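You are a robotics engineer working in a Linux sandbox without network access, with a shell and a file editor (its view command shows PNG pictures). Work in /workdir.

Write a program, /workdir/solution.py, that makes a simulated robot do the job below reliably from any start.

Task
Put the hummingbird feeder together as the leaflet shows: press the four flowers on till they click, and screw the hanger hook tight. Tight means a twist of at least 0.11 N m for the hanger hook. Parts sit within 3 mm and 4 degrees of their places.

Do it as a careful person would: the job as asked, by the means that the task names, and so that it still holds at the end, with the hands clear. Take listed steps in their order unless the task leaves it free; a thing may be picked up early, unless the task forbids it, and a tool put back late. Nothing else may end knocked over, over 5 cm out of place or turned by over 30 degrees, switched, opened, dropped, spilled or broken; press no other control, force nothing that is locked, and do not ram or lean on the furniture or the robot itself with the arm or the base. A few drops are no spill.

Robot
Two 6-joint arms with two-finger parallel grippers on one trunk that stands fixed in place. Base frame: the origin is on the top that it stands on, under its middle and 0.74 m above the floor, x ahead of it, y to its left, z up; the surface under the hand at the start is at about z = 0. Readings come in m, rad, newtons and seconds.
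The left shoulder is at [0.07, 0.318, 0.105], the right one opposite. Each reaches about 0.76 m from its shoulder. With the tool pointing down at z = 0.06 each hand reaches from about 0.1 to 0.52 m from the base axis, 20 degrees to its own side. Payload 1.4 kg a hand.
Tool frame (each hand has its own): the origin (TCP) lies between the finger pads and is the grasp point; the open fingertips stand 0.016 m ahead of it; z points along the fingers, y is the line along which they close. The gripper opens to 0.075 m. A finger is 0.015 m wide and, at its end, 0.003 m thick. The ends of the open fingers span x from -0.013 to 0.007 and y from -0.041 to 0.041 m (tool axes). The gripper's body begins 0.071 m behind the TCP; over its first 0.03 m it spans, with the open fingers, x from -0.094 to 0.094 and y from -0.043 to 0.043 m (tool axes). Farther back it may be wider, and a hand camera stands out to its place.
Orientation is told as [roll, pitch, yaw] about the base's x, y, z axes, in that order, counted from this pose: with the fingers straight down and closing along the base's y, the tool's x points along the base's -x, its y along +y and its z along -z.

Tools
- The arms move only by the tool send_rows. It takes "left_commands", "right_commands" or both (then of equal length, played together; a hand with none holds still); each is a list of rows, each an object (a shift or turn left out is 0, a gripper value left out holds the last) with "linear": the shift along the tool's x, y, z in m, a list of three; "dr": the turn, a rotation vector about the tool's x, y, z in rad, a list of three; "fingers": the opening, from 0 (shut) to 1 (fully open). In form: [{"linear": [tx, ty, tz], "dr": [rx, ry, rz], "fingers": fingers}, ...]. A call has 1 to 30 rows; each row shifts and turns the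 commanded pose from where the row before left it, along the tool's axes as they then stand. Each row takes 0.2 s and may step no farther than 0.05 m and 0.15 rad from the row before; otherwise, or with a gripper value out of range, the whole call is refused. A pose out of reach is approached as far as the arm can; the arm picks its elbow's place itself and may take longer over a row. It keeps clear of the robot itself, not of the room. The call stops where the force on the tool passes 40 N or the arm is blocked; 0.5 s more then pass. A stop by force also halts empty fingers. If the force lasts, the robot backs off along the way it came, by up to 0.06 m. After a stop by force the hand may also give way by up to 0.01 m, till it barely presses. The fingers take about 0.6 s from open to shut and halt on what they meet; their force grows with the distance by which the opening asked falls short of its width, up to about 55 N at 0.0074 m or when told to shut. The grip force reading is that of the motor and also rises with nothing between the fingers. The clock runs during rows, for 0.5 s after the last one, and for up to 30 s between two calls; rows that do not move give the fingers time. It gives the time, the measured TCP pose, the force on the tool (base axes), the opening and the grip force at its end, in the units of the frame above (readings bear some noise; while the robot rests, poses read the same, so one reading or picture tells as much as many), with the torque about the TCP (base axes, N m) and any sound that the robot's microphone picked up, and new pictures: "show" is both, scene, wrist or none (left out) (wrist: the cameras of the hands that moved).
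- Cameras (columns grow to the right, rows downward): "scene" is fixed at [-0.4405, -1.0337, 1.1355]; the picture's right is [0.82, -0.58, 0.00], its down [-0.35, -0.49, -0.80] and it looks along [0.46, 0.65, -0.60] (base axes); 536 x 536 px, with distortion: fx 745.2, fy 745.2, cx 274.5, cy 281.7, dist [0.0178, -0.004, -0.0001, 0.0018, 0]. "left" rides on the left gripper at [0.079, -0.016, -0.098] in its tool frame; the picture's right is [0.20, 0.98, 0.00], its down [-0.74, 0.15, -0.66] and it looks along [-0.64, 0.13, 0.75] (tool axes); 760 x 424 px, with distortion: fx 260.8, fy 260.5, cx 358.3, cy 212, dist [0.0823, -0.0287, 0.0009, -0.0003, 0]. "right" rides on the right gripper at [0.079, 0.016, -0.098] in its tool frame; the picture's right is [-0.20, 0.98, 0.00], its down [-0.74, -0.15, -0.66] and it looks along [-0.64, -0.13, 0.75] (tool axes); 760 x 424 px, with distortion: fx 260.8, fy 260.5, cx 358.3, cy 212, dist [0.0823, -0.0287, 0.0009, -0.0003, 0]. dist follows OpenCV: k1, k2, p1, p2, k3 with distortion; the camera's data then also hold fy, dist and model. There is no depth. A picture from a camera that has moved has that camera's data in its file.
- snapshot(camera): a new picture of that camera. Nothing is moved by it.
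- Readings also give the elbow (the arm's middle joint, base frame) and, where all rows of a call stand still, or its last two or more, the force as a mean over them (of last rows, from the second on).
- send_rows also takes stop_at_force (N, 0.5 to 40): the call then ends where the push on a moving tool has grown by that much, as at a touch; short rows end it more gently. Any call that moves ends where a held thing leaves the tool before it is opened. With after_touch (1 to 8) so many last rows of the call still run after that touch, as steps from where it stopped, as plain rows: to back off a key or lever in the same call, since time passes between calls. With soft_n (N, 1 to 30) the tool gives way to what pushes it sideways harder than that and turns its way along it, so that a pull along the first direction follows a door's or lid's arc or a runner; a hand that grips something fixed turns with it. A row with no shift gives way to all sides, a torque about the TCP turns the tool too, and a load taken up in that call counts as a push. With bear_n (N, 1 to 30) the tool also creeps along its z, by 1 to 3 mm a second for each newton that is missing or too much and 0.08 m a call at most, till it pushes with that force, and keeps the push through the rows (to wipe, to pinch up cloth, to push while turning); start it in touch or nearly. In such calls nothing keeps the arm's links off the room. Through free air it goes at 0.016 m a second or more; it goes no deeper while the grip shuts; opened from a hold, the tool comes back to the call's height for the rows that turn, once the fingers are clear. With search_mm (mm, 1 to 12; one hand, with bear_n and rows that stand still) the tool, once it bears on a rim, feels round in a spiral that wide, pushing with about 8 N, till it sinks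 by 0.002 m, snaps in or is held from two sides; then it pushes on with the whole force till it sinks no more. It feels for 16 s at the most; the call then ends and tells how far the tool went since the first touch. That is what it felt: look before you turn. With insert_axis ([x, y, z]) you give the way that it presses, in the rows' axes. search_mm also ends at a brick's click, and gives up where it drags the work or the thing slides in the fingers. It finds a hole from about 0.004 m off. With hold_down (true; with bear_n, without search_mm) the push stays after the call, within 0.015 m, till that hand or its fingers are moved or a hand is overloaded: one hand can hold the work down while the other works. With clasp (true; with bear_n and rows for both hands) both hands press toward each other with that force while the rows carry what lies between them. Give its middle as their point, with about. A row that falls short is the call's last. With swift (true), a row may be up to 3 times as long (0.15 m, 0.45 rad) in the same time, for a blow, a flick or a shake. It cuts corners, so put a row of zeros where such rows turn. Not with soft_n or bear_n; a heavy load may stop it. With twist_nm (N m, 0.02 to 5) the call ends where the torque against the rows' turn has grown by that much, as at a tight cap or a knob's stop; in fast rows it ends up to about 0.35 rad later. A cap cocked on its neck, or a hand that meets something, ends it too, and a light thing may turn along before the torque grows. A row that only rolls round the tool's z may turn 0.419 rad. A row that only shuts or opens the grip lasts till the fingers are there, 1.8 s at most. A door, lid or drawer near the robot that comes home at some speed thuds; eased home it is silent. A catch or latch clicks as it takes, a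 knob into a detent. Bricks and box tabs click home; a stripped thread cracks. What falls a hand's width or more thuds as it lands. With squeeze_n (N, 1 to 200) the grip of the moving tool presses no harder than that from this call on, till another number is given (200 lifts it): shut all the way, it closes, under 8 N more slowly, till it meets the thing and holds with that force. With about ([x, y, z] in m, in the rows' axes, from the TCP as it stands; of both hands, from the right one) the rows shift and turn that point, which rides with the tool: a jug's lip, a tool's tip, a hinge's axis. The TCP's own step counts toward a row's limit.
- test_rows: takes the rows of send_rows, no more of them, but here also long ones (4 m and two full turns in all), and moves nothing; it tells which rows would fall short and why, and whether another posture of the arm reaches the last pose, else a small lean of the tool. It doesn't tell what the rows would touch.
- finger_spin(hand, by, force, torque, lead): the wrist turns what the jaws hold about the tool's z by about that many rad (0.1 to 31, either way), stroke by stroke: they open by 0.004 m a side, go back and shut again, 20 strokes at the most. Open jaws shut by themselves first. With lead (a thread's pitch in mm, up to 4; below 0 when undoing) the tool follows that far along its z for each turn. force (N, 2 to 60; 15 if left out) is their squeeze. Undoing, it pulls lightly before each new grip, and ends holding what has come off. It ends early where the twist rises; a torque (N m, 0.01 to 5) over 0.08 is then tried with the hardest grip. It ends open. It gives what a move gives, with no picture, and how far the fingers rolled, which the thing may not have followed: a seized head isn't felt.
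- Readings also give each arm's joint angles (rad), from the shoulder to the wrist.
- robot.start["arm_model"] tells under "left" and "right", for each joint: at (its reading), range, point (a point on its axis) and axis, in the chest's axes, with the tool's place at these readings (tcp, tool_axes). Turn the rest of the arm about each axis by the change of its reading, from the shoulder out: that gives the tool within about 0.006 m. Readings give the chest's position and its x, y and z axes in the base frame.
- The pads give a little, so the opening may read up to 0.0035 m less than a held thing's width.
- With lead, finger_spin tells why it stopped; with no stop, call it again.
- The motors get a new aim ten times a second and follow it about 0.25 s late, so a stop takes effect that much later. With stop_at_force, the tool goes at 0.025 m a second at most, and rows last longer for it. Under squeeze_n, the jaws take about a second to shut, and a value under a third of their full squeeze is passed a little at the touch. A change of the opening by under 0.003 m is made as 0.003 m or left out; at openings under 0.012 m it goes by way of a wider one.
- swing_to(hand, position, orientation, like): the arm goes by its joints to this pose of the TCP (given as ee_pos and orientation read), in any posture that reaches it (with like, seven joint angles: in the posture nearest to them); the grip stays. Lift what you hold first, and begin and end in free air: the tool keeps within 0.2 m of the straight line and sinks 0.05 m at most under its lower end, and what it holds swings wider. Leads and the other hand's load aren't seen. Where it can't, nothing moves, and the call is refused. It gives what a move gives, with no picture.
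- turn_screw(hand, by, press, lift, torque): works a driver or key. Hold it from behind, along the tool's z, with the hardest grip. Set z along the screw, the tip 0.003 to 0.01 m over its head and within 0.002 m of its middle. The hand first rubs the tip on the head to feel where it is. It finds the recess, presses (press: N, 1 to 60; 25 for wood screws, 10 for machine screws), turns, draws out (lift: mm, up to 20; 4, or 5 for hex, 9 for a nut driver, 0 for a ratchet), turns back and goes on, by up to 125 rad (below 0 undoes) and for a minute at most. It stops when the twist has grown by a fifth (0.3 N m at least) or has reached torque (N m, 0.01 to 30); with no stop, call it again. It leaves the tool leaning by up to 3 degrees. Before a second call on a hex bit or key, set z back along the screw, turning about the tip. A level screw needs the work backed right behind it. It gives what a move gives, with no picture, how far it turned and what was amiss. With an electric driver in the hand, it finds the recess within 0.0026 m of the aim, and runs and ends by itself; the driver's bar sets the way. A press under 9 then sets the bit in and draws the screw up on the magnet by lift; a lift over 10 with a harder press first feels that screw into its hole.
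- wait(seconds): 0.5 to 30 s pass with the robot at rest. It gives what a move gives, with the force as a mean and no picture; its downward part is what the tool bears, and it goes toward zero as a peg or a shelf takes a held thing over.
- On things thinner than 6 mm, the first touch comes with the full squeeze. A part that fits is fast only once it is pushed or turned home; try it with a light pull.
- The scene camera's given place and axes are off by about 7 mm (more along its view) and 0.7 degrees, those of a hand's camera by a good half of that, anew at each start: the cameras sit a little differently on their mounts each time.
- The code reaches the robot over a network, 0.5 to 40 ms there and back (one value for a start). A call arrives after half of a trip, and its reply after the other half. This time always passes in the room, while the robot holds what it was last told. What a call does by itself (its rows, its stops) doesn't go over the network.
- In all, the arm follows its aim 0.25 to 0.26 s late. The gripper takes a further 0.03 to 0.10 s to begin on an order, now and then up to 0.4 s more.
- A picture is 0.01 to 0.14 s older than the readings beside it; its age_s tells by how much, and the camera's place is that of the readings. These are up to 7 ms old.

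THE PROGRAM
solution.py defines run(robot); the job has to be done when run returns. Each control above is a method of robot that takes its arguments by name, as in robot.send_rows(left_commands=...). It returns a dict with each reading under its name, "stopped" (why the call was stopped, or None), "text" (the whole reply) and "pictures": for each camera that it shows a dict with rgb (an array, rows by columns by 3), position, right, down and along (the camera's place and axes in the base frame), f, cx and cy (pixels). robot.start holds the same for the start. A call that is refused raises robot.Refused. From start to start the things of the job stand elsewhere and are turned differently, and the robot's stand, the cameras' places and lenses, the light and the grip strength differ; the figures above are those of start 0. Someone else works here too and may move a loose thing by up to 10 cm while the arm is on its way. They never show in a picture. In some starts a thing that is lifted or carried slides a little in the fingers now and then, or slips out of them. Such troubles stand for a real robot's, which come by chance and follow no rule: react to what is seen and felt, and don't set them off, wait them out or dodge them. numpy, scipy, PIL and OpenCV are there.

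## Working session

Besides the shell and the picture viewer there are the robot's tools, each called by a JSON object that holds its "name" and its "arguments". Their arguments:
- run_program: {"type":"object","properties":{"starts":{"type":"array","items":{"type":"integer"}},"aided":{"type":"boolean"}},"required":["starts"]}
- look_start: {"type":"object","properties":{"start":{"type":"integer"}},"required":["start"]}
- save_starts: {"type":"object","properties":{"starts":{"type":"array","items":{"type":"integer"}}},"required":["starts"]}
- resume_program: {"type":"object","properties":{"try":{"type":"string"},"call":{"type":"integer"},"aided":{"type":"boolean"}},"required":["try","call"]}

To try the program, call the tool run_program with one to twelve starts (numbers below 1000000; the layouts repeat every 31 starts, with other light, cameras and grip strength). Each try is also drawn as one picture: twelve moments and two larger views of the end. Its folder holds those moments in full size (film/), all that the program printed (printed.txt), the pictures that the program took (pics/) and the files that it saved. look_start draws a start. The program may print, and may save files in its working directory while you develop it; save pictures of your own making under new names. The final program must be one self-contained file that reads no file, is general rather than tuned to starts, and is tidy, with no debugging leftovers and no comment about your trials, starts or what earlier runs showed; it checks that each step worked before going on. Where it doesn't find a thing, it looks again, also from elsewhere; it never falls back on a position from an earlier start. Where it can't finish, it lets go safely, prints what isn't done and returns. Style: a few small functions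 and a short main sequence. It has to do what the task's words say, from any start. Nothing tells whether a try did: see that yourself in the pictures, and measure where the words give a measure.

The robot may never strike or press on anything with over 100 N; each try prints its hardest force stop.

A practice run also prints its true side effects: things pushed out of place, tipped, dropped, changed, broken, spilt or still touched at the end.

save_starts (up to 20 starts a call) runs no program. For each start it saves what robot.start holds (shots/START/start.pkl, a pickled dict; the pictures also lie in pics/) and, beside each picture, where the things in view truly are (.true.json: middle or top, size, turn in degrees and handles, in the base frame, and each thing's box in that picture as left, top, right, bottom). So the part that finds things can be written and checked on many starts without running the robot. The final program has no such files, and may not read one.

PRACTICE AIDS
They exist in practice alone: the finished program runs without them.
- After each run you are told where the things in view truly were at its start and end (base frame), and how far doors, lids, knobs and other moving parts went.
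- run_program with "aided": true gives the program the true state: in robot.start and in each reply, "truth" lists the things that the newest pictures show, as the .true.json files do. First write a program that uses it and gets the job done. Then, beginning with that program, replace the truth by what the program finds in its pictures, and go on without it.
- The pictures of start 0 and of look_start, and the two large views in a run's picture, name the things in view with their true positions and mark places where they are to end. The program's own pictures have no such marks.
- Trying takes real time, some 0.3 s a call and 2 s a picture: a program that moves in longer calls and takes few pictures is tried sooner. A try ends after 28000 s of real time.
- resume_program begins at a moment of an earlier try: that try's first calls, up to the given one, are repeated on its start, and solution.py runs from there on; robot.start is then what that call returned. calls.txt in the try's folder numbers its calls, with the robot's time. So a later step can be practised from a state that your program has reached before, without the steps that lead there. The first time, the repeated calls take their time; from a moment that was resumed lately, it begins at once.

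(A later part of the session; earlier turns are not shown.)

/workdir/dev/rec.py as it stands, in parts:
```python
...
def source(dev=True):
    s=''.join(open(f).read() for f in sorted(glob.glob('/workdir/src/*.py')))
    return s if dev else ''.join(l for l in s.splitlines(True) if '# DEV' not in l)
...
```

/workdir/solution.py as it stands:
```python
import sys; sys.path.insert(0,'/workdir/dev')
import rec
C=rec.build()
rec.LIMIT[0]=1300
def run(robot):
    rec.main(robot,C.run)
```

```bash
cd /workdir; cat src/e_scene.py src/h_screw.py
```

```text
# ---------------------------------------------------------------- finding things

CELL = .004
GRID = np.stack(np.meshgrid(np.arange(-.2, .9, CELL), np.arange(-.9, .9, CELL), [0], indexing='ij'), -1)[:, :, 0]


def spread(frame, shifts, turns):
    """The covariance of a pose that may be shifted along and turned about a frame's axes."""
    axes = np.kron(np.eye(2), frame[:3, :3])
    return axes @ np.diag(np.r_[shifts, turns] ** 2) @ axes.T


def on_table(shape, shift, height):
    """The covariance of the pose of a part that lies on the table."""
    if shape is HOOK:
        return spread(np.eye(4), (shift, shift, height + .003), [.1] * 3)
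    return spread(np.eye(4), (shift, shift, height), [3 * height] * 3)


def on_grid(plan, points):
    return sample(plan, (points - GRID[0, 0])[..., 1::-1] / CELL)


def distance(mask):
    """How far each cell of a mask lies from the nearest cell outside it."""
    return CELL * cv2.distanceTransform(np.uint8(mask), cv2.DIST_L2, 5)


def annulus_mean(plan, inner, outer):
    """Each cell's mean over a ring round it; NaN where less than half of that ring is seen."""
    steps = np.arange(-int(outer / CELL), int(outer / CELL) + 1) * CELL
    radius = np.hypot(steps, steps[:, None])
    kernel = np.float32((radius >= inner) & (radius <= outer))
    total, seen = (cv2.filter2D(np.float32(x), -1, kernel / kernel.sum(), borderType=cv2.BORDER_CONSTANT)
                   for x in (np.nan_to_num(plan), np.isfinite(plan)))
    return total / np.where(seen > .55, seen, np.nan)


def lying(plan, nut):
    """The hook's pose, from the place of its nut and the way in which the plan shows a thin line."""
    def ridge(angle):
        line = nut[:3, 3] + np.arange(.016, .064, CELL)[:, None] * heading(angle)
        middle, left, right = on_grid(plan, line + np.array([0, -.008, .008])[:, None, None] * heading(angle + rad(90)))
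        return np.clip(np.nan_to_num(middle - np.maximum(left, right)), -.1, .1).mean()

    angle = max(rad(np.arange(0, 360, 3)), key=ridge)
    axes = np.c_[heading(angle + rad(90)), UP, heading(angle)]
    return pose(nut[:3, 3] + .013 * UP - .016 * heading(angle), axes) if ridge(angle) > .02 else None


class Sighting:
    """A shape's pose as one picture showed it; it moves along as the arm's errors are learnt."""

    def __init__(self, view, shape, fit, quality):
        self.arm, self.joints, self.lead, self.shape = view.arm, view.joints, view.lead, shape
        self.frame, self.share, self.quality, self.range = fit.frame, fit.share, quality, norm(fit.frame[:3, 3])
        axes, doubt = np.kron(np.eye(2), view.eye[:3, :3]), inv(fit.information + 30 * np.eye(6))
        self.doubt, self.rest = axes @ doubt @ axes.T, axes @ doubt @ fit.pull

    def pose(self, change=0):
        return self.arm.model(self.joints, self.lead, change)[0] @ self.arm.mount @ self.frame

    @cached_property
    def slope(self):
        now = self.pose()
        return np.transpose([gap(now, self.pose(change)) for change in 1e-4 * np.eye(len(ERRORS))]) / 1e-4


class View(Picture):
    """A picture together with the posture of the arm that took it."""

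    def __init__(self, arm, data=None):
        super().__init__(data or arm.picture())
        self.arm, self.opening, self.hidden = arm, arm.opening, arm.screen()
        self.joints, self.lead = arm.joints, arm.aim - arm.joints

    @property
    def eye(self):
        return self.arm.model(self.joints, self.lead)[0] @ self.arm.mount

    def plan(self, image, height):
        """An image as seen from above on a level plane; NaN where it is hidden or seen too flatly."""
        eye, pixels = self.eye, np.full(GRID.shape[:2] + (2,), -9.)
        near = norm(GRID[..., :2] - eye[:2, 3], axis=2) < 2.2 * (eye[2, 3] - height)
        points = apply(inv(eye), GRID[near] + height * UP)
        pixels[near] = np.where(points[:, 2:] > .02, self.project(points), -9)
        return sample(np.where(self.hidden, np.nan, image), pixels)

    def search(self, shape, height=.003):
        """Sightings of all that looks like this shape lying on the table."""
        colour, contrast, inner, outer, levels = shape.sign
        image = np.maximum(self.maps[colour], np.percentile(self.maps[colour][self.hidden == 0], 20))
        plans = [self.plan(image, level) for level in levels]
        score = np.nan_to_num(np.min([annulus_mean(plan, inner, outer)
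                                      - annulus_mean(plan, outer + .006, 1.2 * outer + .015) for plan in plans], 0))
        peaks = (score > .25 * contrast) & (score == grown(score, int(max(outer, .015) / CELL)))
        guesses = [pose(GRID[x, y]) for x, y in np.argwhere(peaks)[np.argsort(-score[peaks])[:12]]]
        if shape is HOOK:
            guesses = [lying(plans[0], guess) for guess in guesses]
        return [self.locate(shape, guess, on_table(shape, .012, height)) for guess in guesses if guess is not None]

    def locate(self, shape, guess, doubt, turns=None):
        """The best fit of a shape near a pose; doubt is that pose's covariance, its own turn aside."""
        eye = self.eye
        frame, axes = inv(eye) @ guess, np.kron(np.eye(2), eye[:3, :3])
        reach = np.clip(1.3 * self.focus[0] * doubt.diagonal()[:3].max() ** .5 / norm(frame[:3, 3]), 5, 30)
        doubt = axes.T @ doubt @ axes + spread(frame, (0, 0, 0), (0, 0, .3))
        fit = self.fit(shape, frame, doubt, self.hidden, np.geomspace(reach, 4, int(reach / 5) + 2))
        if fit.share > .25:
            spins = [spun(rad(angle)) for angle in turns or shape.turns]
            fits = [self.fit(shape, frame @ spin, doubt, self.hidden, (5, 3), fit.frame @ spin) for spin in spins]
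            best = np.argmax([fit.share + .015 * (fit is fits[0]) for fit in fits])
            fit = self.fit(shape, frame @ spins[best], doubt, self.hidden, (3, 2, 2), fits[best].frame)
        return Sighting(self, shape, fit, fit.share * np.clip(self.contrast(shape, fit.frame), 0, 1))

    def contrast(self, shape, frame):
        """How far a shape's colour stands out from what is round it; 1 is as far as it should."""
        (colour, usual), hidden, mask = shape.sign[:2], self.hidden, 0
        for name, pieces in shape.layers:
            hidden, mask = hidden + mask, self.paint(pieces, frame)[0]
            if name == colour:
                break
        inside, outside = (self.maps[colour][part > hidden] for part in (mask, grown(mask, 6) - grown(mask, 2)))
        return (np.percentile(inside, 35) - np.median(outside)) / usual if min(len(inside), len(outside)) > 15 else 0


def find_mount(views):
    """Where the camera sits on the hand, from the open fingers in the mean of some pictures."""
    picture = Picture({**views[0].data, 'rgb': np.mean([view.data['rgb'] for view in views], 0)})
    frame, lever = inv(MOUNTS[views[0].arm.hand]), np.eye(6)
    lever[:3, 3:] = np.cross(np.eye(3), frame[:3, 3]).T
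    doubt = lever @ spread(np.eye(4), (.003, .003, .006), [.005] * 3) @ lever.T
    fingers = Shape('fingers', [('dark', jaws(views[0].opening))])
    fits = [picture.fit(fingers, frame, doubt, picture.paint([PALM], frame)[0],
                        (16, 12, 8, 5, 3, 2, 2), raised(frame, depth)) for depth in (-.007, 0, .007)]
    return inv(max(fits, key=lambda fit: fit.share).frame)


def calibrate(arms, tracks):
    """Fit the arms' errors so that the sightings in each track agree and stand level on the table."""
    count = len(ERRORS)
    prior = np.r_[np.tile(ERRORS, len(arms)), np.ones(2 * len(tracks))] ** -2
    for _ in range(2):
        misses, slopes = [], []
        for k, track in enumerate(tracks):
            poses = [sighting.pose() for sighting in track]
            middle = np.mean(poses, 0)[:3, 3] * [1, 1, 0]
            for sighting, found in zip(track, poses):
                slope, first = np.zeros((5, len(prior))), count * arms.index(sighting.arm)
                slope[:, first:first + count] = sighting.slope[:5]
                slope[[0, 1], count * len(arms) + 2 * k + np.arange(2)] = -1
                noise = np.diag(np.repeat([.0003 + .003 * sighting.range, .004], [3, 2]) ** 2)
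                white = inv(np.linalg.cholesky(sighting.doubt[:5, :5] + noise))
                miss = np.r_[found[:3, 3] - middle, np.cross(UP, found[:3, 2])[:2]]
                misses.append(white @ (miss + sighting.rest[:5]))
                slopes.append(white @ slope)
        if not misses:
            return
        misses, slopes = np.array(misses), np.array(slopes)
        drift, weight = np.r_[np.ravel([arm.errors for arm in arms]), np.zeros(2 * len(tracks))], np.ones(len(misses))
        for scale in (30, 15, 8, 5, 3, 3, 3, 3):
            weighted = (slopes * weight[:, None, None]).reshape(-1, len(prior)).T
            step = -np.linalg.solve(weighted @ slopes.reshape(-1, len(prior)) + np.diag(prior),
                                    weighted @ misses.ravel() + prior * drift)
            weight = 1 / (1 + ((misses + slopes @ step) ** 2).sum(1) / scale ** 2)
        for arm, change in zip(arms, step[:count * len(arms)].reshape(-1, count)):
            arm.errors = arm.errors + change


def rank(sightings):
    """The sightings that are good enough, the best first."""
    return sorted((seen for seen in sightings if seen.quality > .45), key=lambda seen: -seen.quality / (seen.range + 1))


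def group(sightings, within):
    """Sightings gathered by place, the best supported group first."""
    groups = []
    for sighting in rank(sightings):
        place = sighting.pose()[:2, 3]
        near = [track for middle, track in groups if norm(middle - place) < within]
        if near:
            near[0].append(sighting)
        else:
            groups.append((place, [sighting]))
    return sorted((track for _, track in groups), key=support, reverse=True)


def support(track):
    return sum(sighting.quality ** 4 for sighting in track)


def find_clutter(views, taken):
    """Likely heights of all that is not plain table top; taken marks where the parts lie."""
    rough = []
    for view in views:
        red, green, blue = np.log(np.moveaxis(view.maps['rgb'], -1, 0) + 8)
        plans = [view.plan(image, 0) for image in (green, 3 * (red - green), 3 * (blue - green))]
        rough.append(norm([plan - annulus_mean(plan, 0, .016) for plan in plans], axis=0))
    rough = np.ma.median(np.ma.masked_invalid(rough), 0).filled(.3)
    rough = cv2.GaussianBlur(np.minimum(rough, .3), (0, 0), 1)
    taken = distance(~taken) < .022
    plain = taken | (rough < np.median(rough[~taken & (distance(~taken) < .03)]) + .05)
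    labels = cv2.connectedComponents(np.uint8(distance(plain) > .02))[1]
    free = plain & (distance(~np.isin(labels, labels[taken & (labels > 0)])) < .03)
    _, labels, sizes, _ = cv2.connectedComponentsWithStats(np.uint8(distance(~free) > .012))
    large = np.float32((labels > 0) & (sizes[labels, cv2.CC_STAT_AREA] * CELL ** 2 > .01) & (GRID[..., 0] > .2))
    behind = np.nanmax([on_grid(large, share * GRID) for share in np.arange(.6, 1, .01)], 0) > .5
    free &= taken | ~behind
    return np.minimum(.02 * ~free + 2 * distance(~free), .28).astype(np.float32)


# ---------------------------------------------------------------- screwing the hook tight

PITCH, RUN = .001, 7        # the thread's pitch, and the half turns for which it runs free
TIGHT = .23                 # N m beyond the wrist's friction; twice what is asked


def roll(arm, posture):
    """Roll the hand with the hook's loop between its fingers; the loop may knock about in them."""
    for _ in range(5):
        try:
            return arm.follow([posture], rest=2)
        except Slip:
            pass


def tighten(arm, force, friction):
    """Hold the feeder down by the hook's top and roll on in small steps; tells whether the hook is tight."""
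    lower(arm, raised(arm.tool, -.006), .008, .004)
    aim = arm.strain(arm.joints, force, ROLL)
    arm.send(np.linspace(arm.aim, np.r_[aim[:5], arm.aim[5]], 4)[1:])
    for angle in np.arange(-arm.side * arm.joints[5], SWEEP + SLACK + .1, .09):
        try:
            arm.send([np.r_[aim[:5], -arm.side * angle]], rest=2)
        except Slip:
            print('   slip')  # DEV
            continue
        tell(arm, 'roll %.2f twist %.2f' % (angle, arm.twist()), arm.tool)  # DEV
        if arm.twist() > friction + TIGHT:
            return True
    return False


def screw(bench):
    """Turn the hook by its loop, half a turn at a time, till it is tight."""
    def crown(stroke):
        return apply(feeder.pose, (HOOK.seat[0] + CROWN + .006 - PITCH * min(stroke, RUN + 1) / 2) * UP)

    def beside(height):
        return pinch(crown(0), bearing(crown(0) - arm.base), rad(30), crown(0)[2] + height)

    feeder, arm, frictions = bench.feeder, min(bench.arms, key=bench.awkward), []
    bench.make_way(arm)
    view = look(bench, arm, feeder, beside(.005))
    seen = view.locate(STANDING, feeder.pose @ bench.fitted[-1][1], spread(np.eye(4), [.002] * 3, [.01] * 3))
    keep(view, 'loop')  # DEV
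    print('   loop', round(seen.quality, 2), np.degrees(bearing(seen.pose()[:, 0])).round())  # DEV
    arm.move(beside(.005))
    arm.move(beside(-.04))
    arm.follow(astride(arm, crown(0), [0]), .5)
    start = wrap(bearing(arm.tool[:, 0]) - bearing(seen.pose()[:, 0]), np.pi)
    for stroke in range(RUN + 8):
        first, last = astride(arm, crown(stroke), [start, SWEEP + SLACK])
        arm.follow([first])
        arm.grip(.013)
        arm.grip(.002)
        tell(arm, 'stroke %d' % stroke, arm.model(first)[0])  # DEV
        if stroke <= RUN:
            roll(arm, last)
            frictions.append(arm.twist())
            tell(arm, 'rolled %.2f' % arm.twist(), arm.model(last)[0])  # DEV
        else:
            bench.tight = tighten(arm, min(2 * stroke + 2, 26), np.median(frictions))
            roll(arm, astride(arm, crown(stroke), [-arm.side * arm.joints[5] - .12])[0])
        arm.grip(.075)
        if bench.tight:
            break
        bench.spot(feeder, View(arm))
        save(arm.robot, 's%d' % stroke, bench)  # DEV
        start = -SWEEP
    arm.follow(astride(arm, crown(0), [0]))
    arm.follow([arm.reach(beside(-.04))], .5)
    arm.move(beside(.02))
    if not bench.tight:
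        raise Trouble('the hook does not get tight')


# ---------------------------------------------------------------- the job

ATTEMPTS = 4        # at any one stage of the job


def withdraw(bench):
    """Put back what a hand still holds, and draw the arms back."""
    for arm in bench.arms:
        if arm.load and arm.holds():
            arm.barred = arm.barred[:1]
            set_down(bench, arm, arm.source)
        arm.load = None
        if abs(arm.joints - REST).max() > .2:
            arm.grip(.075)
            bench.travel(arm, REST)


def assemble(bench):
    """Look over the table, and do what is still to be done."""
    bench.survey()
    save(bench.robot, 'p%d' % len(bench.fitted), bench, report=True)  # DEV
    for shape in KIT[len(bench.fitted):]:
        make_room(bench)
        fit_on(bench, shape)
        save(bench.robot, 'p%d' % len(bench.fitted), bench)  # DEV
    screw(bench)


def attempt(step, bench):
    """Take a step; tells whether it worked."""
    try:
        step(bench)
    except Exception as trouble:
        isinstance(trouble, (Trouble, bench.robot.Refused)) or __import__('traceback').print_exc(file=__import__('sys').stdout)  # DEV
        print(f'Trouble: {trouble}.')
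        save(bench.robot, 'trouble', bench)  # DEV
        return False
    return True


def run(robot):
    bench, stages = Bench(robot), []
    while stages.count(len(bench.fitted)) < ATTEMPTS:
        attempt(assemble, bench)
        any(attempt(withdraw, bench) for _ in range(3))
        if bench.tight:
            return print('The feeder is put together.')
        stages.append(len(bench.fitted))
    undone = [f'fitting the {shape.name}' for shape in KIT[len(bench.fitted):]] + ['screwing the hook tight']
    print('Not done:', ', '.join(undone))
```

```bash
cd /workdir; cat src/f_bench.py
```

```text
# ---------------------------------------------------------------- the bench and all that is on it

SWEEPS = [[[rad(turn + more), *lift, 1.35, 1.65] for turn in (-40, 0, 40, 80)]
          + [[rad(turn + more), *lift, 1.79, -1.65] for turn in (85, 45, 5, -35)]
          for more, *lift in ((0, -.6, 1.7, 1.35), (-20, 0, 1.1, 1.45))]       # near the arm's base, and farther out
KIT = (RING, COVER, FLOWER, FLOWER, FLOWER, FLOWER, MOAT, HOOK)
SPINS = np.array([spun(rad(angle)) for angle in range(0, 360, 15)])
HOVER, CLEAR = .05, .022
PADS = np.array([-.002, 0, .008])       # where the fingers pinch
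ROLL = np.array([-.044, 0, -.065])      # where the wrist's roll axis leaves the palm
HOOK_GRASPS = [(HOOK.grip, along, .011, [0]) for along in (.06, .075, .045)] + [     # grip, place, depth, skews
    (Grip(.003, .0245, .045, .3), .019, .008, [0]), (Grip(.003, .003, .055, 1.5), .058, .011, [0, -22, 22, -44, 44])]
SWEEP, SLACK = 1.57, .28                # the wrist's roll each way, and how far the hook's loop trails it


@dataclass(eq=False)
class Part:
    shape: Shape
    pose: np.ndarray
    track: list         # its sightings since it last moved
    failed: tuple = ()  # the grips with which it did not come along

    def points(self):
        return apply(self.pose, np.concatenate(self.shape.pieces))


@dataclass
class Plan:
    cost: float
    arm: Arm = None
    grip: Grip = None
    pitch: float = 0
    grasp: np.ndarray = None    # the tool's pose where it takes the part
    release: np.ndarray = None  # and where it lets go of it


def pinch(place, yaw, pitch, tips):
    """The tool's pose with its pads at a place, leaning about the line along which they close."""
    axes = rot(yaw * UP) @ DOWN @ rot((0, -pitch, 0))
    height = tips + .008 * np.cos(pitch) + .0084 * abs(np.sin(pitch))
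    return pose(np.r_[place[:2], height] - axes @ PADS, axes)


def astride(arm, top, rolls):
    """Postures with the hand as upright as can be and the middle of its palm, where it rolls, at a place."""
    turns = [rot(bearing(top - arm.base) * UP) @ DOWN @ rot((0, -lean, 0)) for lean in rad(range(7))]
    joints = arm.reach(np.array([pose(top - axes @ ROLL, axes) for axes in turns]))
    return np.array([np.r_[joints[np.isfinite(joints[:, 0]).argmax(), :5], -arm.side * roll] for roll in rolls])


def grasps(part, pitch):
    """Ways to take a part: grips, each with poses of the tool that leave the part sitting alike in the hand."""
    frame, grip = part.pose, part.shape.grip
    if part.shape is HOOK:
        return [(grip, [pinch(place, bearing(side * frame[:, 2]) + skew, pitch, max(grip.tips, place[2] - depth))
                        for skew in rad(skews)])
                for grip, along, depth, skews in HOOK_GRASPS for place in [apply(frame, along * UP)] for side in (-1, 1)]
    if part.shape is STANDING:
        groups = [[(apply(frame, .09 * UP), bearing(side * frame[:, 0]))] for side in (1, -1)]
    elif part.shape is RING:
        gaps = bearing(frame[:, 0]) + rad(np.arange(22.5, 360, 45))
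        groups = [[(frame[:3, 3] + .0955 * heading(at), at + side) for at in gaps] for side in rad((90, -90))]
    else:
        groups = [[(frame[:3, 3], yaw) for yaw in rad(range(0, 360, 15))]]
    return [(grip, [pinch(place, yaw, pitch, grip.tips) for place, yaw in group]) for group in groups]


def raise_map(heights, pieces):
    for piece in pieces:
        corners = cv2.convexHull(np.int32((piece - GRID[0, 0])[:, 1::-1] / CELL * 16))
        heights = np.maximum(heights, cv2.fillConvexPoly(0 * heights, corners, float(piece[:, 2].max()), 8, 4))
    return heights


def crowding(points, heights):
    """How near each of these sets of points comes to the table and to things on it."""
    near = sum(weight * np.maximum(np.nanmax(on_grid(grown(heights, cells), points) - points[..., 2], 1), 0)
               for cells, weight in ((0, 60), (2, 20), (5, 5)))
    return near + 1000 * np.maximum(.001 - points[..., 2].min(1), 0)


class Bench:
    """What is known of the table, the parts and the arms."""

    def __init__(self, robot):
        self.robot, self.arms = robot, [Arm(robot, 'left'), Arm(robot, 'right')]
        self.parts, self.tracks, self.fitted, self.tight = [], [], [], False
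        self.clutter, self.table = np.zeros(GRID.shape[:2], np.float32), False

    def part(self, *shapes):
        """The loose part of such a shape that lies nearest to the feeder."""
        parts = [part for part in self.parts if part.shape in shapes]
        if not parts:
            raise Trouble(f'the {shapes[0].name} is not to be seen')
        return min(parts, key=lambda part: norm((part.pose - self.feeder.pose)[:2, 3]))

    @property
    def feeder(self):
        return self.parts[0]

    def sweep(self, arm, postures):
        """Views from these postures, which also show where the camera sits on the hand."""
        views = []
        for posture in postures:
            arm.follow([posture], 1.3)
            views.append(View(arm))
        arm.follow([REST], 1.3)
        arm.mount = find_mount(views)
        for view in views:
            view.hidden = arm.screen()
        return views

    def survey(self):
        """Look all over the table with both hands, and again from elsewhere if a part is not found."""
        views, tracks = [], self.tracks
        for arm in self.arms:
            arm.relax()
            arm.follow([np.r_[arm.joints[0], REST[1:]]])
        for postures in SWEEPS:
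            views += [view for arm in self.arms for view in self.sweep(arm, postures)]
            self.tracks = [*tracks]
            self.study(views)
            sure = [part for part in self.parts if support(part.track) > (.3 if part.shape.name == HOOK.name else 1)]
            if len(sure) + len(self.fitted) > len(KIT):
                break
        if not self.parts:
            raise Trouble('the dish is not to be seen')
        taken = self.heights(clutter=False) > 0
        for part in self.parts:
            taken |= (norm(GRID - part.pose[:3, 3], axis=2) < part.shape.radius) & (part.shape is not HOOK)
        self.clutter = find_clutter(views, taken)
        self.table = cv2.fillConvexPoly(np.uint8(taken), cv2.convexHull(np.argwhere(taken | self.table)[:, ::-1]), 1) > 0

    def make_way(self, arm):
        """Draw the other arm back."""
        for other in self.arms:
            if other is not arm and abs(other.joints - REST).max() > .2:
                self.travel(other, REST)

    def travel(self, arm, joints, **options):
        """Take an arm to a posture, with its hand and load passing over the other parts."""
        points = np.concatenate([hand(arm.opening), *arm.cargo()])
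        hang = max(-(points @ tool[2, :3]).min() for tool in arm.chain(np.array([arm.joints, joints]))[0])
        top = max([TIP] + [part.points()[:, 2].max() for part in self.parts if part is not arm.load])
        arm.travel(joints, top + CLEAR + hang, **options)

    def study(self, views):
        """Find the feeder and the parts that are still to go on it, the large ones first; learn the arms' errors."""
        def check(seen, height):
            guess, doubt = grounded(seen.shape, seen.pose()), on_table(seen.shape, .012, height)
            return rank([seen] + [view.locate(seen.shape, guess, doubt, (0,)) for view in views if view.joints is not seen.joints])

        def find(kind, height, within):
            shapes, count = [kind] + [STANDING] * (kind is HOOK), wanted.count(kind)
            tracks = group([seen for view in views for shape in shapes for seen in view.search(shape, height)], within)
            tracks = [track if support(track) > 1.5 else check(track[0], height) for track in tracks[:count + 3]]
            print('   ', kind.name, [round(support(t), 2) for t in tracks])  # DEV
            tracks = [track for track in sorted(tracks, key=support, reverse=True)[:count] if support(track) > .2]
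            self.tracks += tracks * (kind is not HOOK)
            return [Part(track[0].shape, None, track) for track in tracks]

        def settle():
            calibrate(self.arms, self.tracks)
            print('found', [(p.shape.name[-4:], round(float(support(p.track)), 1)) for p in self.parts])  # DEV
            for part in self.parts:
                part.pose = grounded(part.shape, part.track[0].pose())

        wanted = [assembly(self.fitted) if self.fitted else DISH, *KIT[len(self.fitted):]]
        self.parts = find(wanted[0], .015, .1)
        if not self.parts:
            return
        self.parts += [part for kind in (RING, COVER) if kind in wanted for part in find(kind, .015, .1)]
        settle()
        views = [copy(view) for view in views]
        for view in views:
            view.hidden = view.hidden + view.paint(self.feeder.shape.pieces, inv(view.eye) @ self.feeder.pose)[0]
        self.parts += [part for kind in (FLOWER, MOAT, HOOK) if kind in wanted for part in find(kind, .003, .025)]
        settle()

    def join(self, part, seat):
        """Count a part to the feeder, whose frame is squared to the base anew."""
        feeder, turn = self.feeder, spun(bearing(self.feeder.pose[:, 0]))
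        self.fitted = [(shape, turn @ at) for shape, at in self.fitted]
        self.fitted.append((part.shape, pose(apply(turn, seat[:3, 3])) @ spun(bearing(part.pose[:, 0]))))
        self.parts.remove(part)
        feeder.shape = assembly(self.fitted)
        feeder.pose = pose((part if part.shape in (RING, COVER) else feeder).pose[:3, 3] * [1, 1, 0])

    def heights(self, *skip, clutter=True):
        """How high things stand on each cell of the table."""
        robot = [lathe((50, 60)), lathe((20, 300))] + [box((-37, 37), (-109, 109), [70]) + arm.base for arm in self.arms]
        parts = [apply(part.pose, piece) for part in self.parts if part not in skip for piece in part.shape.pieces]
        return raise_map(self.clutter * clutter, robot + parts)

    def effort(self, arm, tools, rise, opening, heights):
        """How hard it is for an arm to bring its tool straight down to each of these poses."""
        joints, costs = arm.reach(np.array([tools, raised(tools, rise)])), np.full(len(tools), np.inf)
        able = np.isfinite(joints).all((0, 2))
        if able.any():
            joints, points = joints[:, able], hand(opening)
            costs[able] = (crowding(np.concatenate([apply(tools[able], points), arm.wrist(joints[0])], 1), heights)
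                           + (np.maximum(*(arm.cramp(postures, points) for postures in joints)) / .009) ** 2
                           + (.02 / arm.margin(joints) + .03 * joints[..., 5] ** 2 + .1 * joints[..., 1] ** 2
                              + (.45 / joints[..., 2]) ** 4).max(0))
        return costs

    def awkward(self, arm):
        """How hard it is for an arm to roll its hand over the feeder."""
        postures = astride(arm, apply(self.feeder.pose, (TIP + CROWN) * UP), np.linspace(-SWEEP, SWEEP + SLACK, 12))
        if np.isnan(postures).any():
            return np.inf
        tools = arm.model(postures)[0]
        costs = crowding(apply(tools, hand(.075)), self.heights(self.feeder)) + 100 * arm.cramp(postures, hand(.075))
        return costs.max() + 20 * norm(tools[6, :2, 2])

    def plan(self, part, goals, rise, toll=0, pitches=range(-20, 50, 10), lean=2):
        """The easiest way to take a part and to lower it by rise onto one of the goals, each with its toll."""
        heights, best = self.heights(part), Plan(np.inf)
        for pitch in sorted(rad(pitches), key=abs):
            for grip, tools in grasps(part, pitch):
                tools, shutting = np.array(tools), np.linspace(grip.width, grip.gape, 4)
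                swept = [piece for opening in shutting for piece in jaws(opening)[:4]]
                if part.shape is HOOK:
                    swept += [apply(inv(tools[0]) @ part.pose, np.outer((.01, .03, .09, .115), UP)) + .003 * tools[0, 2, :3]]
                least = 3 * crowding(apply(tools, np.concatenate(swept)), heights) + lean * pitch ** 2
                least += grip.toll + part.failed.count(grip)
                for arm in self.arms if least.min() + np.min(toll) < best.cost else ():
                    costs = least + self.effort(arm, tools, HOVER, grip.gape, heights)
                    grasp, cost = tools[costs.argmin()], costs.min()
                    if cost + np.min(toll) < best.cost:
                        releases = goals @ inv(part.pose) @ tools[0]
                        costs = cost + toll + self.effort(arm, releases, rise, grip.gape, heights)
                        if costs.min() < best.cost:
                            best = Plan(costs.min(), arm, grip, pitch, grasp, releases[costs.argmin()])
        return best

    def homes(self):
        """The arms that have the feeder within easy reach, or else the nearest one."""
        ranges = [norm(arm.base - self.feeder.pose[:3, 3]) for arm in self.arms]
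        return [arm for arm, far in zip(self.arms, ranges) if far <= max(min(ranges), .345)]

    def room(self, part):
        """The toll for putting a part on each cell of the table, by how little room it has there."""
        heights = self.heights(part)
        room = distance(heights == 0) - part.shape.radius
        if part is self.feeder:
            room = np.minimum(distance(heights == 0) + .02, distance(heights < .2) - .08) - RING.radius
        for other in self.parts:
            if other is not part and (other is self.feeder or other.shape is RING):
                room = np.minimum(room, norm(GRID - other.pose[:3, 3], axis=2) - RING.radius - part.shape.radius)
        return np.float32(.01 / np.maximum(room - .01, 1e-6))

    def plan_shift(self, part, stand=False):
        """The easiest way to move a part to a free place that suits an arm near the feeder."""
        bases, room = np.array([arm.base for arm in self.homes()]), self.room(part)
        places = GRID[::7, ::7][self.table[::7, ::7]]
        tolls = 30 * (norm(places - bases[:, None], axis=2) - .28) ** 2 + on_grid(room, places[None])
        cells = np.argsort(tolls.min(0))[:60]
        centred = np.eye(4) if stand else pose(-centre(part) * [1, 1, 0]) @ grounded(part.shape, part.pose)
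        goals = np.concatenate([pose(place) @ SPINS @ centred for place in places[cells]])
        tolls = np.repeat(tolls[:, cells], len(SPINS), axis=1)
        if stand:
            return self.plan(part, goals, HOVER, tolls.min(0), (33,), 0)
        if part.shape is HOOK:
            outward = goals[:, :3, 3] - bases[:, None]
            tolls += 3 * np.maximum((goals[:, :3, 2] * outward).sum(2) / norm(outward, axis=2) + .7, 0) ** 2
            tolls += on_grid(room, apply(goals, np.outer((.015, .1), UP))).max(1)
        return self.plan(part, goals, HOVER, tolls.min(0), range(-40, 60, 10))

    def vantages(self, arm, part, tool):
        """Postures near a tool pose, those first from which a part is seen best."""
        shifts = np.array([(x, y, z) for x in (-.04, 0, .04, .08) for y in (-.12, -.06, 0, .06, .12) for z in (0, .04)])
        tools = np.array([pose(rot((bearing(tool[:, 1]) - rad(90)) * UP) @ (shift * [-1, 1, 1])) @ tool for shift in shifts])
        eyes, clear = inv(tools @ arm.mount) @ part.pose, 1 - arm.screen(arm.cargo())
        clear[:15], clear[-15:] = 0, 0
        costs = 1.5 * norm(shifts, axis=1) + .5 * self.effort(arm, tools, 0, .075, self.heights())
        for _, pieces in part.shape.layers:
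            pixels = arm.camera.project(apply(eyes, np.concatenate(pieces)))
            costs -= np.nan_to_num(sample(clear, pixels)).mean(1) / len(part.shape.layers)
        print('   vantage', shifts[costs.argmin()], costs.min().round(2))  # DEV
        return arm.reach(tools[np.argsort(costs)[:min(3, np.isfinite(costs).sum())]])

    def note(self, part, view, seen):
        """Learn from a sighting of a part that lies on the table, and take it as the part's pose."""
        if part.shape is not HOOK:
            if not part.track or norm((seen.pose() - part.track[-1].pose())[:2, 3]) > .02:
                part.track = []
                self.tracks.append(part.track)
            part.track.append(seen)
            calibrate(self.arms, self.tracks)
            seen = view.locate(part.shape, grounded(part.shape, seen.pose()), on_table(part.shape, .005, .002), (0,))
        part.pose = seen.pose()

    def spot(self, part, view, shift=.012):
        """Find a part in a view, where it was or, if it may have been shifted far, anywhere near."""
        turns = (0,) if shift < .01 else None
        seen = view.locate(part.shape, grounded(part.shape, part.pose), on_table(part.shape, shift, .004), turns)
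        print('   spot', part.shape.name, round(seen.quality, 2), round(seen.share, 2), (1000 * (seen.pose() - part.pose)[:3, 3]).round(1))  # DEV
        keep(view, 'spot%.0f' % (100 * seen.quality))  # DEV
        if seen.share < .7 and shift > .01:
            others = [other.pose[:2, 3] for other in self.parts if other.shape is part.shape and other is not part]
            found = [seen for seen in view.search(part.shape)
                     if seen.quality > .5 and all(norm(seen.pose()[:2, 3] - at) > .02 for at in others)]
            seen = max([seen, *found], key=lambda seen: seen.share)
        found = seen.share > (.5 if part is self.feeder else .6) and seen.quality > .3
        if found:
            self.note(part, view, seen)
        return found


def centre(part):
    return apply(part.pose, (part.shape is HOOK) * .055 * UP)


def grounded(shape, frame):
    """The nearest pose in which a part lies on the table."""
    if shape is HOOK:
        return raised(frame, np.clip(apply(frame, .019 * UP)[2], .0124, .023) - apply(frame, .019 * UP)[2])
    return pose(frame[:3, 3] * [1, 1, 0], rot(bearing(frame[:, 0]) * UP))
```

```bash
cd /workdir; cat src/g_task.py
```

```text
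# ---------------------------------------------------------------- picking and placing

NUDGES = [.001 * max(k - 1, 0) ** .5 * heading(2.4 * k) for k in range(18)]


def inspect(arm, view):
    """Find the load in a view from the hand, and hide it from further fits; returns how well it matches."""
    shape, tool = arm.load.shape, arm.tool
    doubt = spread(tool, (.003, .002, .0015), (.03, .06, .03))
    seen = view.locate(shape, tool @ arm.held, doubt, None if shape in (FLOWER, HOOK) else (0,))
    print('   held', round(seen.share, 2), (1000 * gap(arm.held, arm.mount @ seen.frame)).round(1))  # DEV
    keep(view, 'held%.0f' % (100 * seen.share))  # DEV
    if seen.share > .4:
        arm.held = arm.mount @ seen.frame
    view.hidden = arm.screen(arm.cargo())
    return seen.share


def glance(arm):
    """A view from the hand, in which a load is checked."""
    view = View(arm)
    if arm.load:
        if not arm.holds():
            raise Slip(f'the {arm.load.shape.name} slipped')
        inspect(arm, view)
    return view


def outlooks(bench, arm, part, tool):
    """Views of a part from several vantages near a tool pose."""
    for joints in filter(arm.allows, bench.vantages(arm, part, tool)):
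        bench.travel(arm, joints, opening=None if arm.load else .075)
        yield glance(arm)


def look(bench, arm, part, tool):
    """Find a part from near a tool pose; the hook together with the ring, on which it may lie."""
    for view in outlooks(bench, arm, part, tool):
        for other in bench.parts:
            if part.shape is HOOK and other.shape is RING:
                bench.spot(other, view)
        if bench.spot(part, view):
            return view
    raise Trouble(f'the {part.shape.name} is not where it was')


def lower(arm, tool, beyond=.004, step=.01):
    """Lower the tool step by step onto a pose and a little beyond; returns by how much it misses it."""
    drift, start = np.zeros(3), gap(tool, arm.tool)[2]
    for height in np.linspace(start, -beyond, 2 + int(max(start + beyond, 0) / step))[1:]:
        bias = arm.bias
        with suppress(Stop):
            arm.move(pose(height * UP - drift) @ tool, .3)
        miss = gap(raised(tool, height), arm.tool)[:3]
        tell(arm, 'down %.0f' % (1000 * height), raised(tool, height))  # DEV
        if miss[2] > .002:
            arm.bias = bias
        if miss[2] > .0055:
            break
        drift += miss * [.4, .4, 0]
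    return miss + height * UP


def seize(arm, part, grasp, grip):
    """Shut the fingers on a part and lift it; tells whether it came along."""
    arm.hold = grip
    arm.move(raised(grasp, .04), opening=grip.gape)
    if lower(arm, grasp, 0, .017)[2] < .004 or lower(arm, grasp, .003)[2] < .011:
        with suppress(Stop):
            arm.grip(0)
    tell(arm, 'shut', grasp, part)  # DEV
    if arm.holds():
        tool, skew = arm.tool, wrap(bearing(arm.tool[:, 1]) + rad(90) - bearing(part.pose[:, 2]), np.pi)
        place = turned(part.pose, skew, apply(tool, PADS)) if part.shape is HOOK else part.pose
        arm.load, arm.held, arm.source, part.track = part, inv(tool) @ place, tool, []
        arm.move(raised(grasp, .02), .4)
        if inspect(arm, View(arm)) < .3:
            lower(arm, tool, 0)
            arm.load = None
    if not arm.load:
        arm.grip(grip.gape)
        part.failed += (grip,)
    arm.move(raised(grasp, HOVER))
    return arm.load is part


def feasible(bench, part, planner):
    """The planner's first plan whose postures the arm can take."""
    for _ in range(20):
        plan = planner()
        if plan.arm is None:
            break
        print(' take', part.shape.name, plan.arm.hand, 'cost %.2f pitch %.0f' % (plan.cost, np.degrees(plan.pitch)), plan.arm.reach(plan.grasp).round(2), plan.grip.gape)  # DEV
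        bench.make_way(plan.arm)
        if all(map(plan.arm.allows, plan.arm.reach(np.array([plan.grasp, raised(plan.grasp, HOVER), plan.release])))):
            return plan
    raise Trouble(f'the {part.shape.name} is out of reach')


def take(bench, part, planner):
    """Pick a part up as the planner says, after a close look at it; returns the plan."""
    for leeway in np.linspace(.01, .04, 8):
        plan = feasible(bench, part, planner)
        look(bench, plan.arm, part, raised(plan.grasp, HOVER))
        tools = [tool for grip, tools in grasps(part, plan.pitch) if grip is plan.grip for tool in tools]
        grasp = min(tools, key=lambda tool: apart(tool, plan.grasp))
        if apart(grasp, plan.grasp) < leeway and seize(plan.arm, part, grasp, plan.grip):
            return plan
    raise Trouble(f'there is no way to take the {part.shape.name}')


def let_go(arm, rise):
    part, arm.load = arm.load, None
    with suppress(Stop):
        arm.grip(max(arm.hold.gape, part.shape.grip.gape))
    part.pose = arm.tool @ arm.held
    arm.move(raised(arm.tool, rise))


def set_down(bench, arm, release):
    """Carry the load to a place on the table, given by the tool's pose there."""
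    part = arm.load
    bench.travel(arm, arm.reach(raised(release, HOVER)))
    glance(arm)
    if part.shape.name == HOOK.name:
        part.shape = STANDING if (arm.tool @ arm.held)[2, 2] > .7 else HOOK
    lower(arm, grounded(part.shape, arm.tool @ arm.held) @ inv(arm.held), .003, .017)
    let_go(arm, HOVER + .05 * (part.shape is STANDING))
    part.pose = grounded(part.shape, part.pose)


def shift(bench, part):
    """Move a part to a better place on the table."""
    plan = take(bench, part, lambda: bench.plan_shift(part))
    set_down(bench, plan.arm, plan.release)


def fetch(bench, part, planner):
    """Pick a part up as the planner says, after moving it nearer if need be."""
    for bearable in (1, 2.5, 6):
        if planner().cost < max(bearable, bench.plan_shift(part).cost + .6):
            break
        shift(bench, part)
    return take(bench, part, planner)


def stand(bench, hook):
    """Stand the lying hook up on the table, so that it can be taken from above."""
    plan = fetch(bench, hook, lambda: bench.plan_shift(hook, stand=True))
    set_down(bench, plan.arm, plan.release)


def make_room(bench):
    """Move what lies on the ring or where the ring is to go, and the feeder if it stands badly."""
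    feeder = bench.feeder
    rings = [part for part in bench.parts if part.shape is RING]
    for part in bench.parts[1:]:
        if rings and part not in rings and any((abs(norm((part.points() - other.pose[:3, 3])[:, :2], axis=1) - .083)
                                                < reach).any() for other, reach in ((rings[0], .018), (feeder, .022))):
            shift(bench, part)
    trouble = min(map(bench.awkward, bench.arms))
    if rings:
        trouble += 200 * bench.clutter[norm(GRID - feeder.pose[:3, 3], axis=2) < RING.radius].max()
    print(' awkward %.1f' % trouble)  # DEV
    if trouble > 1.5 and len(bench.fitted) <= KIT.index(MOAT) and bench.plan_shift(feeder).cost < min(trouble, 10):
        shift(bench, feeder)


# ---------------------------------------------------------------- putting parts on the feeder

TWIRL = np.linspace(.1, .7, 7)       # the hook's first turn, in rad


def upright(frame, on):
    """The pose at the origin of another and along its z that is otherwise turned like this one."""
    return on @ spun(2 * np.arctan2(*Rotation.from_matrix(on[:3, :3].T @ frame[:3, :3]).as_quat()[2:]))


def press(arm):
    """Press down ever harder, till something clicks."""
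    joints, aim, tool, clicks = arm.joints, arm.aim, arm.tool, arm.clicks
    with suppress(Stop):
        for force in (10, 16, 21, 26):
            arm.send(np.linspace(arm.aim, arm.strain(joints, force), 4)[1:], rest=2)
            tell(arm, 'press %d' % force, tool)  # DEV
            if arm.clicks > clicks or norm(gap(tool, arm.tool)[:3]) > .01 or norm(arm.reply[arm.hand + '_contact_force']) > 31:
                break
        arm.send(np.linspace(arm.aim, aim, 4)[1:])


def seats(bench, shape):
    """The free places for a part, in the feeder's frame."""
    places = [rim.mean(0)[:2] for rim in ports(bench.fitted)] if shape is FLOWER else [(0, 0)]
    return [pose((*place, shape.seat[0])) for place in places]


def sight(bench, arm):
    """Look at the load over the feeder; returns where it is from the feeder's foot."""
    bench.spot(bench.feeder, glance(arm), .004)
    return apply(inv(bench.feeder.pose), (arm.tool @ arm.held)[:3, 3])


def start_thread(bench, arm):
    """Give the held hook a first turn on the rod; tells whether a light pull then takes the feeder along."""
    feeder, offset = bench.feeder, sight(bench, arm)
    print('   offset', (1000 * offset).round(1))  # DEV
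    if norm(offset[:2]) > .004:
        return False
    axis = (arm.tool @ arm.held)[:3, 3]
    path = arm.reach(np.array([raised(turned(arm.tool, -angle, axis), -.002) for angle in TWIRL]))
    arm.follow(path[arm.margin(path) > .1], .6)
    sight(bench, arm)
    tool = arm.tool
    tell(arm, 'turned', tool)  # DEV
    arm.move(raised(tool, .012), .4)
    view = glance(arm)
    seen = max((view.locate(feeder.shape, guess, on_table(feeder.shape, .003, .003), (0,))
                for guess in (feeder.pose, arm.tool @ inv(tool) @ feeder.pose)), key=lambda seen: seen.share)
    rise = gap(feeder.pose, seen.pose())[2]
    tell(arm, 'pulled %.1f rise %.1f share %.2f' % (1000 * gap(tool, arm.tool)[2], 1000 * rise, seen.share), tool)  # DEV
    if rise < gap(tool, arm.tool)[2] / 2:
        return False
    lower(arm, tool, .002)
    return True


def goes_on(bench, arm, tool, leeway):
    """Lower the load onto its seat; tells whether it is on, and by how much the tool misses its pose."""
    clicks, miss = arm.clicks, lower(arm, tool)
    if arm.load.shape is STANDING:
        return start_thread(bench, arm), miss
    if arm.load.shape is FLOWER:
        if miss[2] < leeway:
            press(arm)
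        return arm.clicks > clicks, miss
    return miss[2] < .0055, miss


def offer(bench, part):
    """Fetch a part and put it on its seat; returns the arm, which still holds it, and the seat."""
    def planner():
        goals = np.concatenate([feeder.pose @ seat @ SPINS for seat in seats(bench, part.shape)])
        return bench.plan(part, goals, TIP + CLEAR - floor, lean=4)

    def goal(height):
        return upright(plan.release @ arm.held, feeder.pose @ raised(seat, height - floor)) @ inv(arm.held)

    feeder, (floor, entry) = bench.feeder, part.shape.seat
    plan = fetch(bench, part, planner)
    arm = plan.arm
    seat = min(seats(bench, part.shape), key=lambda seat: norm((feeder.pose @ seat - plan.release @ arm.held)[:3, 3]))
    for nudges, leeway in zip(np.reshape(NUDGES, (3, -1, 3)), (.004, .0055, .007)):
        look(bench, arm, feeder, goal(TIP + CLEAR))
        arm.move(goal(TIP + CLEAR))
        drift = np.zeros(3)
        for nudge in nudges:
            arm.move(pose(nudge - drift) @ goal(entry + .014), .4)
            sight(bench, arm)
            done, miss = goes_on(bench, arm, pose(nudge - drift) @ goal(floor), leeway)
            if done:
                return arm, seat
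            drift += (miss - drift) * [.5, .5, 0]
            arm.move(raised(arm.tool, .008), .4)
        arm.move(goal(TIP + CLEAR), .4)
    raise Trouble(f'the {part.shape.name} does not go on')


def confirm(bench, arm, part, seat):
    """See that a part sits on its seat, from several sides if need be; returns the view that shows it."""
    feeder, doubt = bench.feeder, spread(np.eye(4), (.002, .002, .003), [.03] * 3)
    feeder.track = []
    arm.grip(.075)
    for view in chain([View(arm)], outlooks(bench, arm, feeder, arm.tool)):
        if part.shape not in (RING, COVER):
            bench.spot(feeder, view, .008)
        seen = view.locate(part.shape, upright(part.pose, feeder.pose @ seat), doubt, (0,))
        keep(view, 'placed')  # DEV
        place = seen.pose()
        print('   placed', part.shape.name, round(seen.share, 2), (1000 * (place - feeder.pose @ seat)[:3, 3]).round(1), 'tilt', np.degrees(place[:2, 2]).round(1))  # DEV
        if seen.share > .4 and norm(gap(feeder.pose @ seat, place)[:3]) < .008 and norm(place[:2, 2]) < rad(6):
            part.pose = place
            return view
    raise Trouble(f'the {part.shape.name} does not sit right')


def fit_on(bench, shape):
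    """Put the next part on the feeder."""
    part = bench.part(shape, *[STANDING] * (shape is HOOK))
    if part.shape is HOOK:
        stand(bench, part)
    arm, seat = offer(bench, part)
    let_go(arm, max(HOVER, TIP + .01 - shape.seat[0]))
    view = confirm(bench, arm, part, seat)
    bench.join(part, seat)
    bench.spot(bench.feeder, view, .004)
    tell(arm, 'done', arm.tool, part)  # DEV
```

```bash
cd /workdir; cat > dev/mk.sh <<'E'
#!/bin/bash
# builds the self-contained program
cd /workdir; python - <<'P'
import sys; sys.path.insert(0,'dev')
import rec
open('solution.py','w').write(rec.source(dev=False).rstrip()+'\n')
P
python -m py_compile solution.py && wc solution.py; python -m pyflakes solution.py 2>&1 | head; awk 'length>120' solution.py | wc -l
E
chmod +x dev/mk.sh; dev/mk.sh; grep -n "DEV\|tell(\|keep(\|save(" solution.py
```

```text
 1578  9672 77706 solution.py
python3.13: No module named pyflakes
12
```

{"name": "run_program", "arguments": {"starts": [76]}}

```text
start 76: the program ran to its end; ended at 1420 s after 912 calls; force stops 0; side effects: none; picture: runs/031_start76/film.png
truly, at the start (base frame, m): nectar dish middle [0.381, 0.235, 0.048], turned 32.0 degrees; perch ring middle [0.361, 0.466, 0.006], turned -91.0 degrees; feeder cover middle [0.483, -0.032, 0.015], turned 7.0 degrees; feeder flower middle [0.309, 0.081, 0.008], turned -1.0 degrees; feeder flower middle [0.155, -0.161, 0.008], turned 15.0 degrees; feeder flower middle [0.135, 0.17, 0.008], turned -179.0 degrees; feeder flower middle [0.217, 0.265, 0.008], turned 2.0 degrees; hanger hook middle [0.181, 0.588, 0.009], turned 88.0 degrees; feeder leaflet middle [0.613, 0.316, 0.133], turned -89.0 degrees; hook block middle [0.395, 0.615,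 0.01], turned -90.0 degrees
truly, at the end (base frame, m): nectar dish middle [0.294, 0.213, 0.048], turned -14.0 degrees; perch ring middle [0.294, 0.213, 0.024], turned 172.0 degrees; feeder cover middle [0.294, 0.213, 0.05], turned 91.0 degrees; ant moat middle [0.294, 0.213, 0.077], turned 71.0 degrees; feeder flower middle [0.26, 0.246, 0.054], turned 39.0 degrees; feeder flower middle [0.329, 0.18, 0.054], turned 50.0 degrees; feeder flower middle [0.261, 0.179, 0.054], turned 60.0 degrees; feeder flower middle [0.327, 0.248, 0.054], turned 73.0 degrees; hanger hook middle [0.294, 0.213, 0.149], turned -99.0 degrees; hook block middle [0.395, 0.615, 0.01], turned -90.0 degrees; feeder leaflet middle [0.613, 0.316, 0.133], turned -89.0 degrees
truly, parts that move: side window handle turns from 0 (shut) to 90 (open) degrees: 0 at the start, 0 to 0 on the way, 0 at the end
Trouble: there is no way to take the feeder flower.
The feeder is put together.
```

View /workdir/runs/031_start76/film.png

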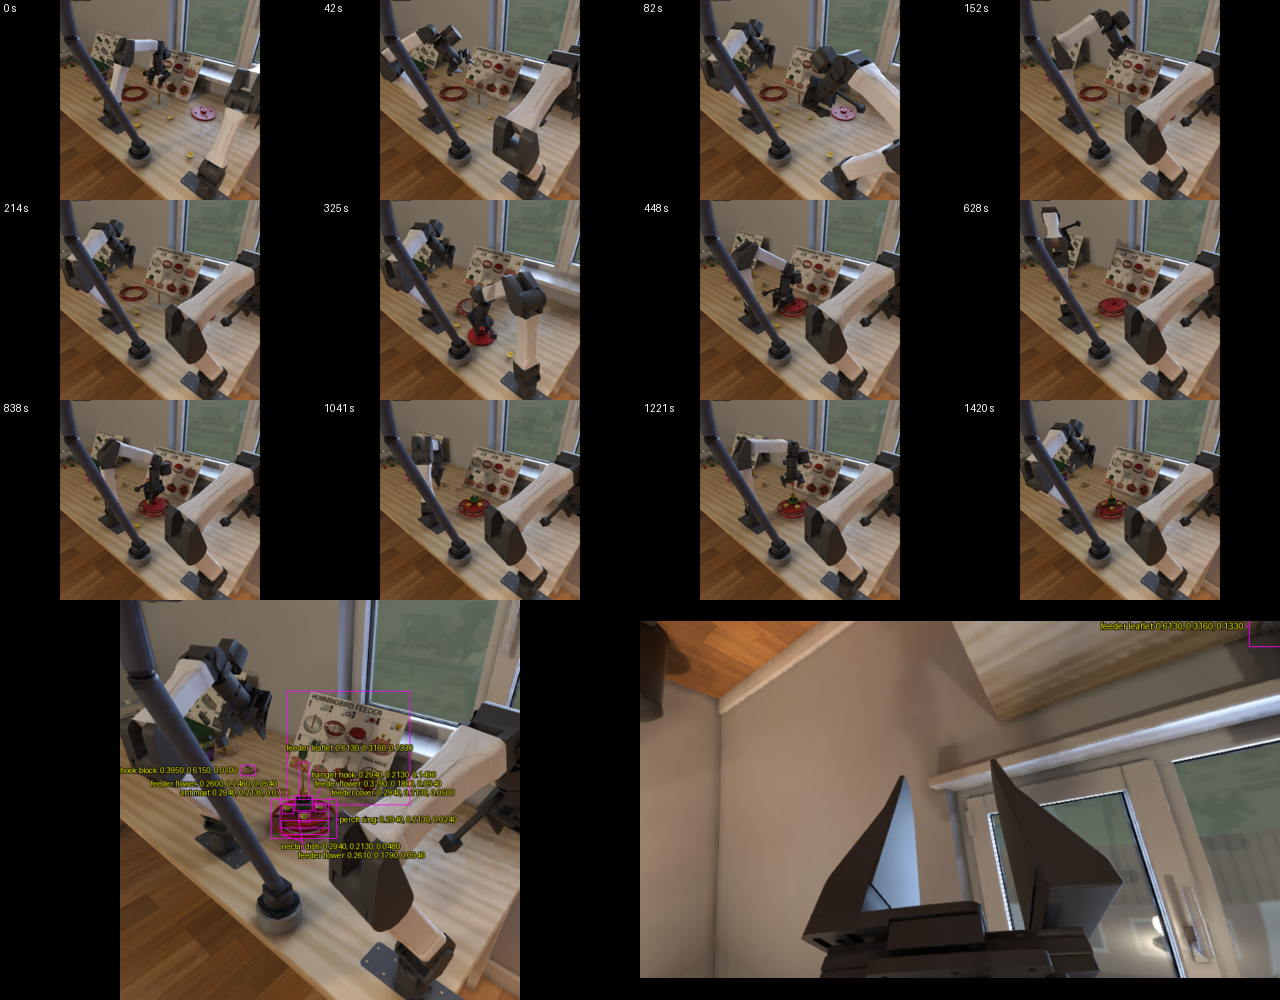

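```bash
cd /workdir; ls runs/031_start76; ls runs/031_start76/pics | wc -l; head -c 1500 runs/031_start76/calls.txt; du -sh runs; df -h . | tail -1
```

```text
calls.txt
film
film.png
pics
printed.txt
solution.py
278
1 0.8 s swing_to
2 4.1 s send_rows
3 4.8 s swing_to
4 8.4 s send_rows
5 14.3 s send_rows
6 15.3 s wait
7 16.4 s wait
8 17.4 s wait
9 18.4 s wait
10 18.4 s snapshot
11 20.8 s send_rows
12 21.8 s wait
13 21.9 s snapshot
14 24.2 s send_rows
15 25.2 s wait
16 25.2 s snapshot
17 27.6 s send_rows
18 28.6 s wait
19 28.6 s snapshot
20 35.2 s send_rows
21 38.3 s send_rows
22 39.4 s wait
23 39.4 s snapshot
24 41.8 s send_rows
25 42.8 s wait
26 43.8 s wait
27 43.8 s snapshot
28 46.2 s send_rows
29 47.2 s wait
30 47.2 s snapshot
31 49.6 s send_rows
32 50.6 s wait
33 50.6 s snapshot
34 54.6 s send_rows
35 60.6 s send_rows
36 61.6 s wait
37 62.7 s wait
38 62.7 s snapshot
39 65.0 s send_rows
40 66.1 s wait
41 66.1 s snapshot
42 68.5 s send_rows
43 69.5 s wait
44 70.5 s wait
45 70.5 s snapshot
46 73.1 s send_rows
47 74.1 s wait
48 75.1 s wait
49 75.2 s snapshot
50 81.7 s send_rows
51 85.0 s send_rows
52 86.0 s wait
53 87.0 s wait
54 87.0 s snapshot
55 89.4 s send_rows
56 90.4 s wait
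57 90.4 s snapshot
58 92.8 s send_rows
59 93.8 s wait
60 93.8 s snapshot
61 96.2 s send_rows
62 97.2 s wait
63 97.3 s snapshot
64 101.2 s send_rows
65 122.5 s send_rows
66 123.6 s wait
67 124.6 s wait
68 125.6 s wait
69 125.6 s snapshot
70 128.2 s send_rows
71 129.2 s wait
72 129.2 s snapshot
73 131.8 s send_rows
74 132.8 s wait
75 132.8 s snapshot
76 135.2 s send_rows
77 136.2 s wait
78 137.2 s wait
79 137.3 s snapshot
80 143.8 s send_rows
81 147.0 s send_rows
82 148.0 s wait
83 148.0 s snapshot
84 150.6 s send_3.7G	runs
/dev/vda        252G  5.5G   76G   7% /
```

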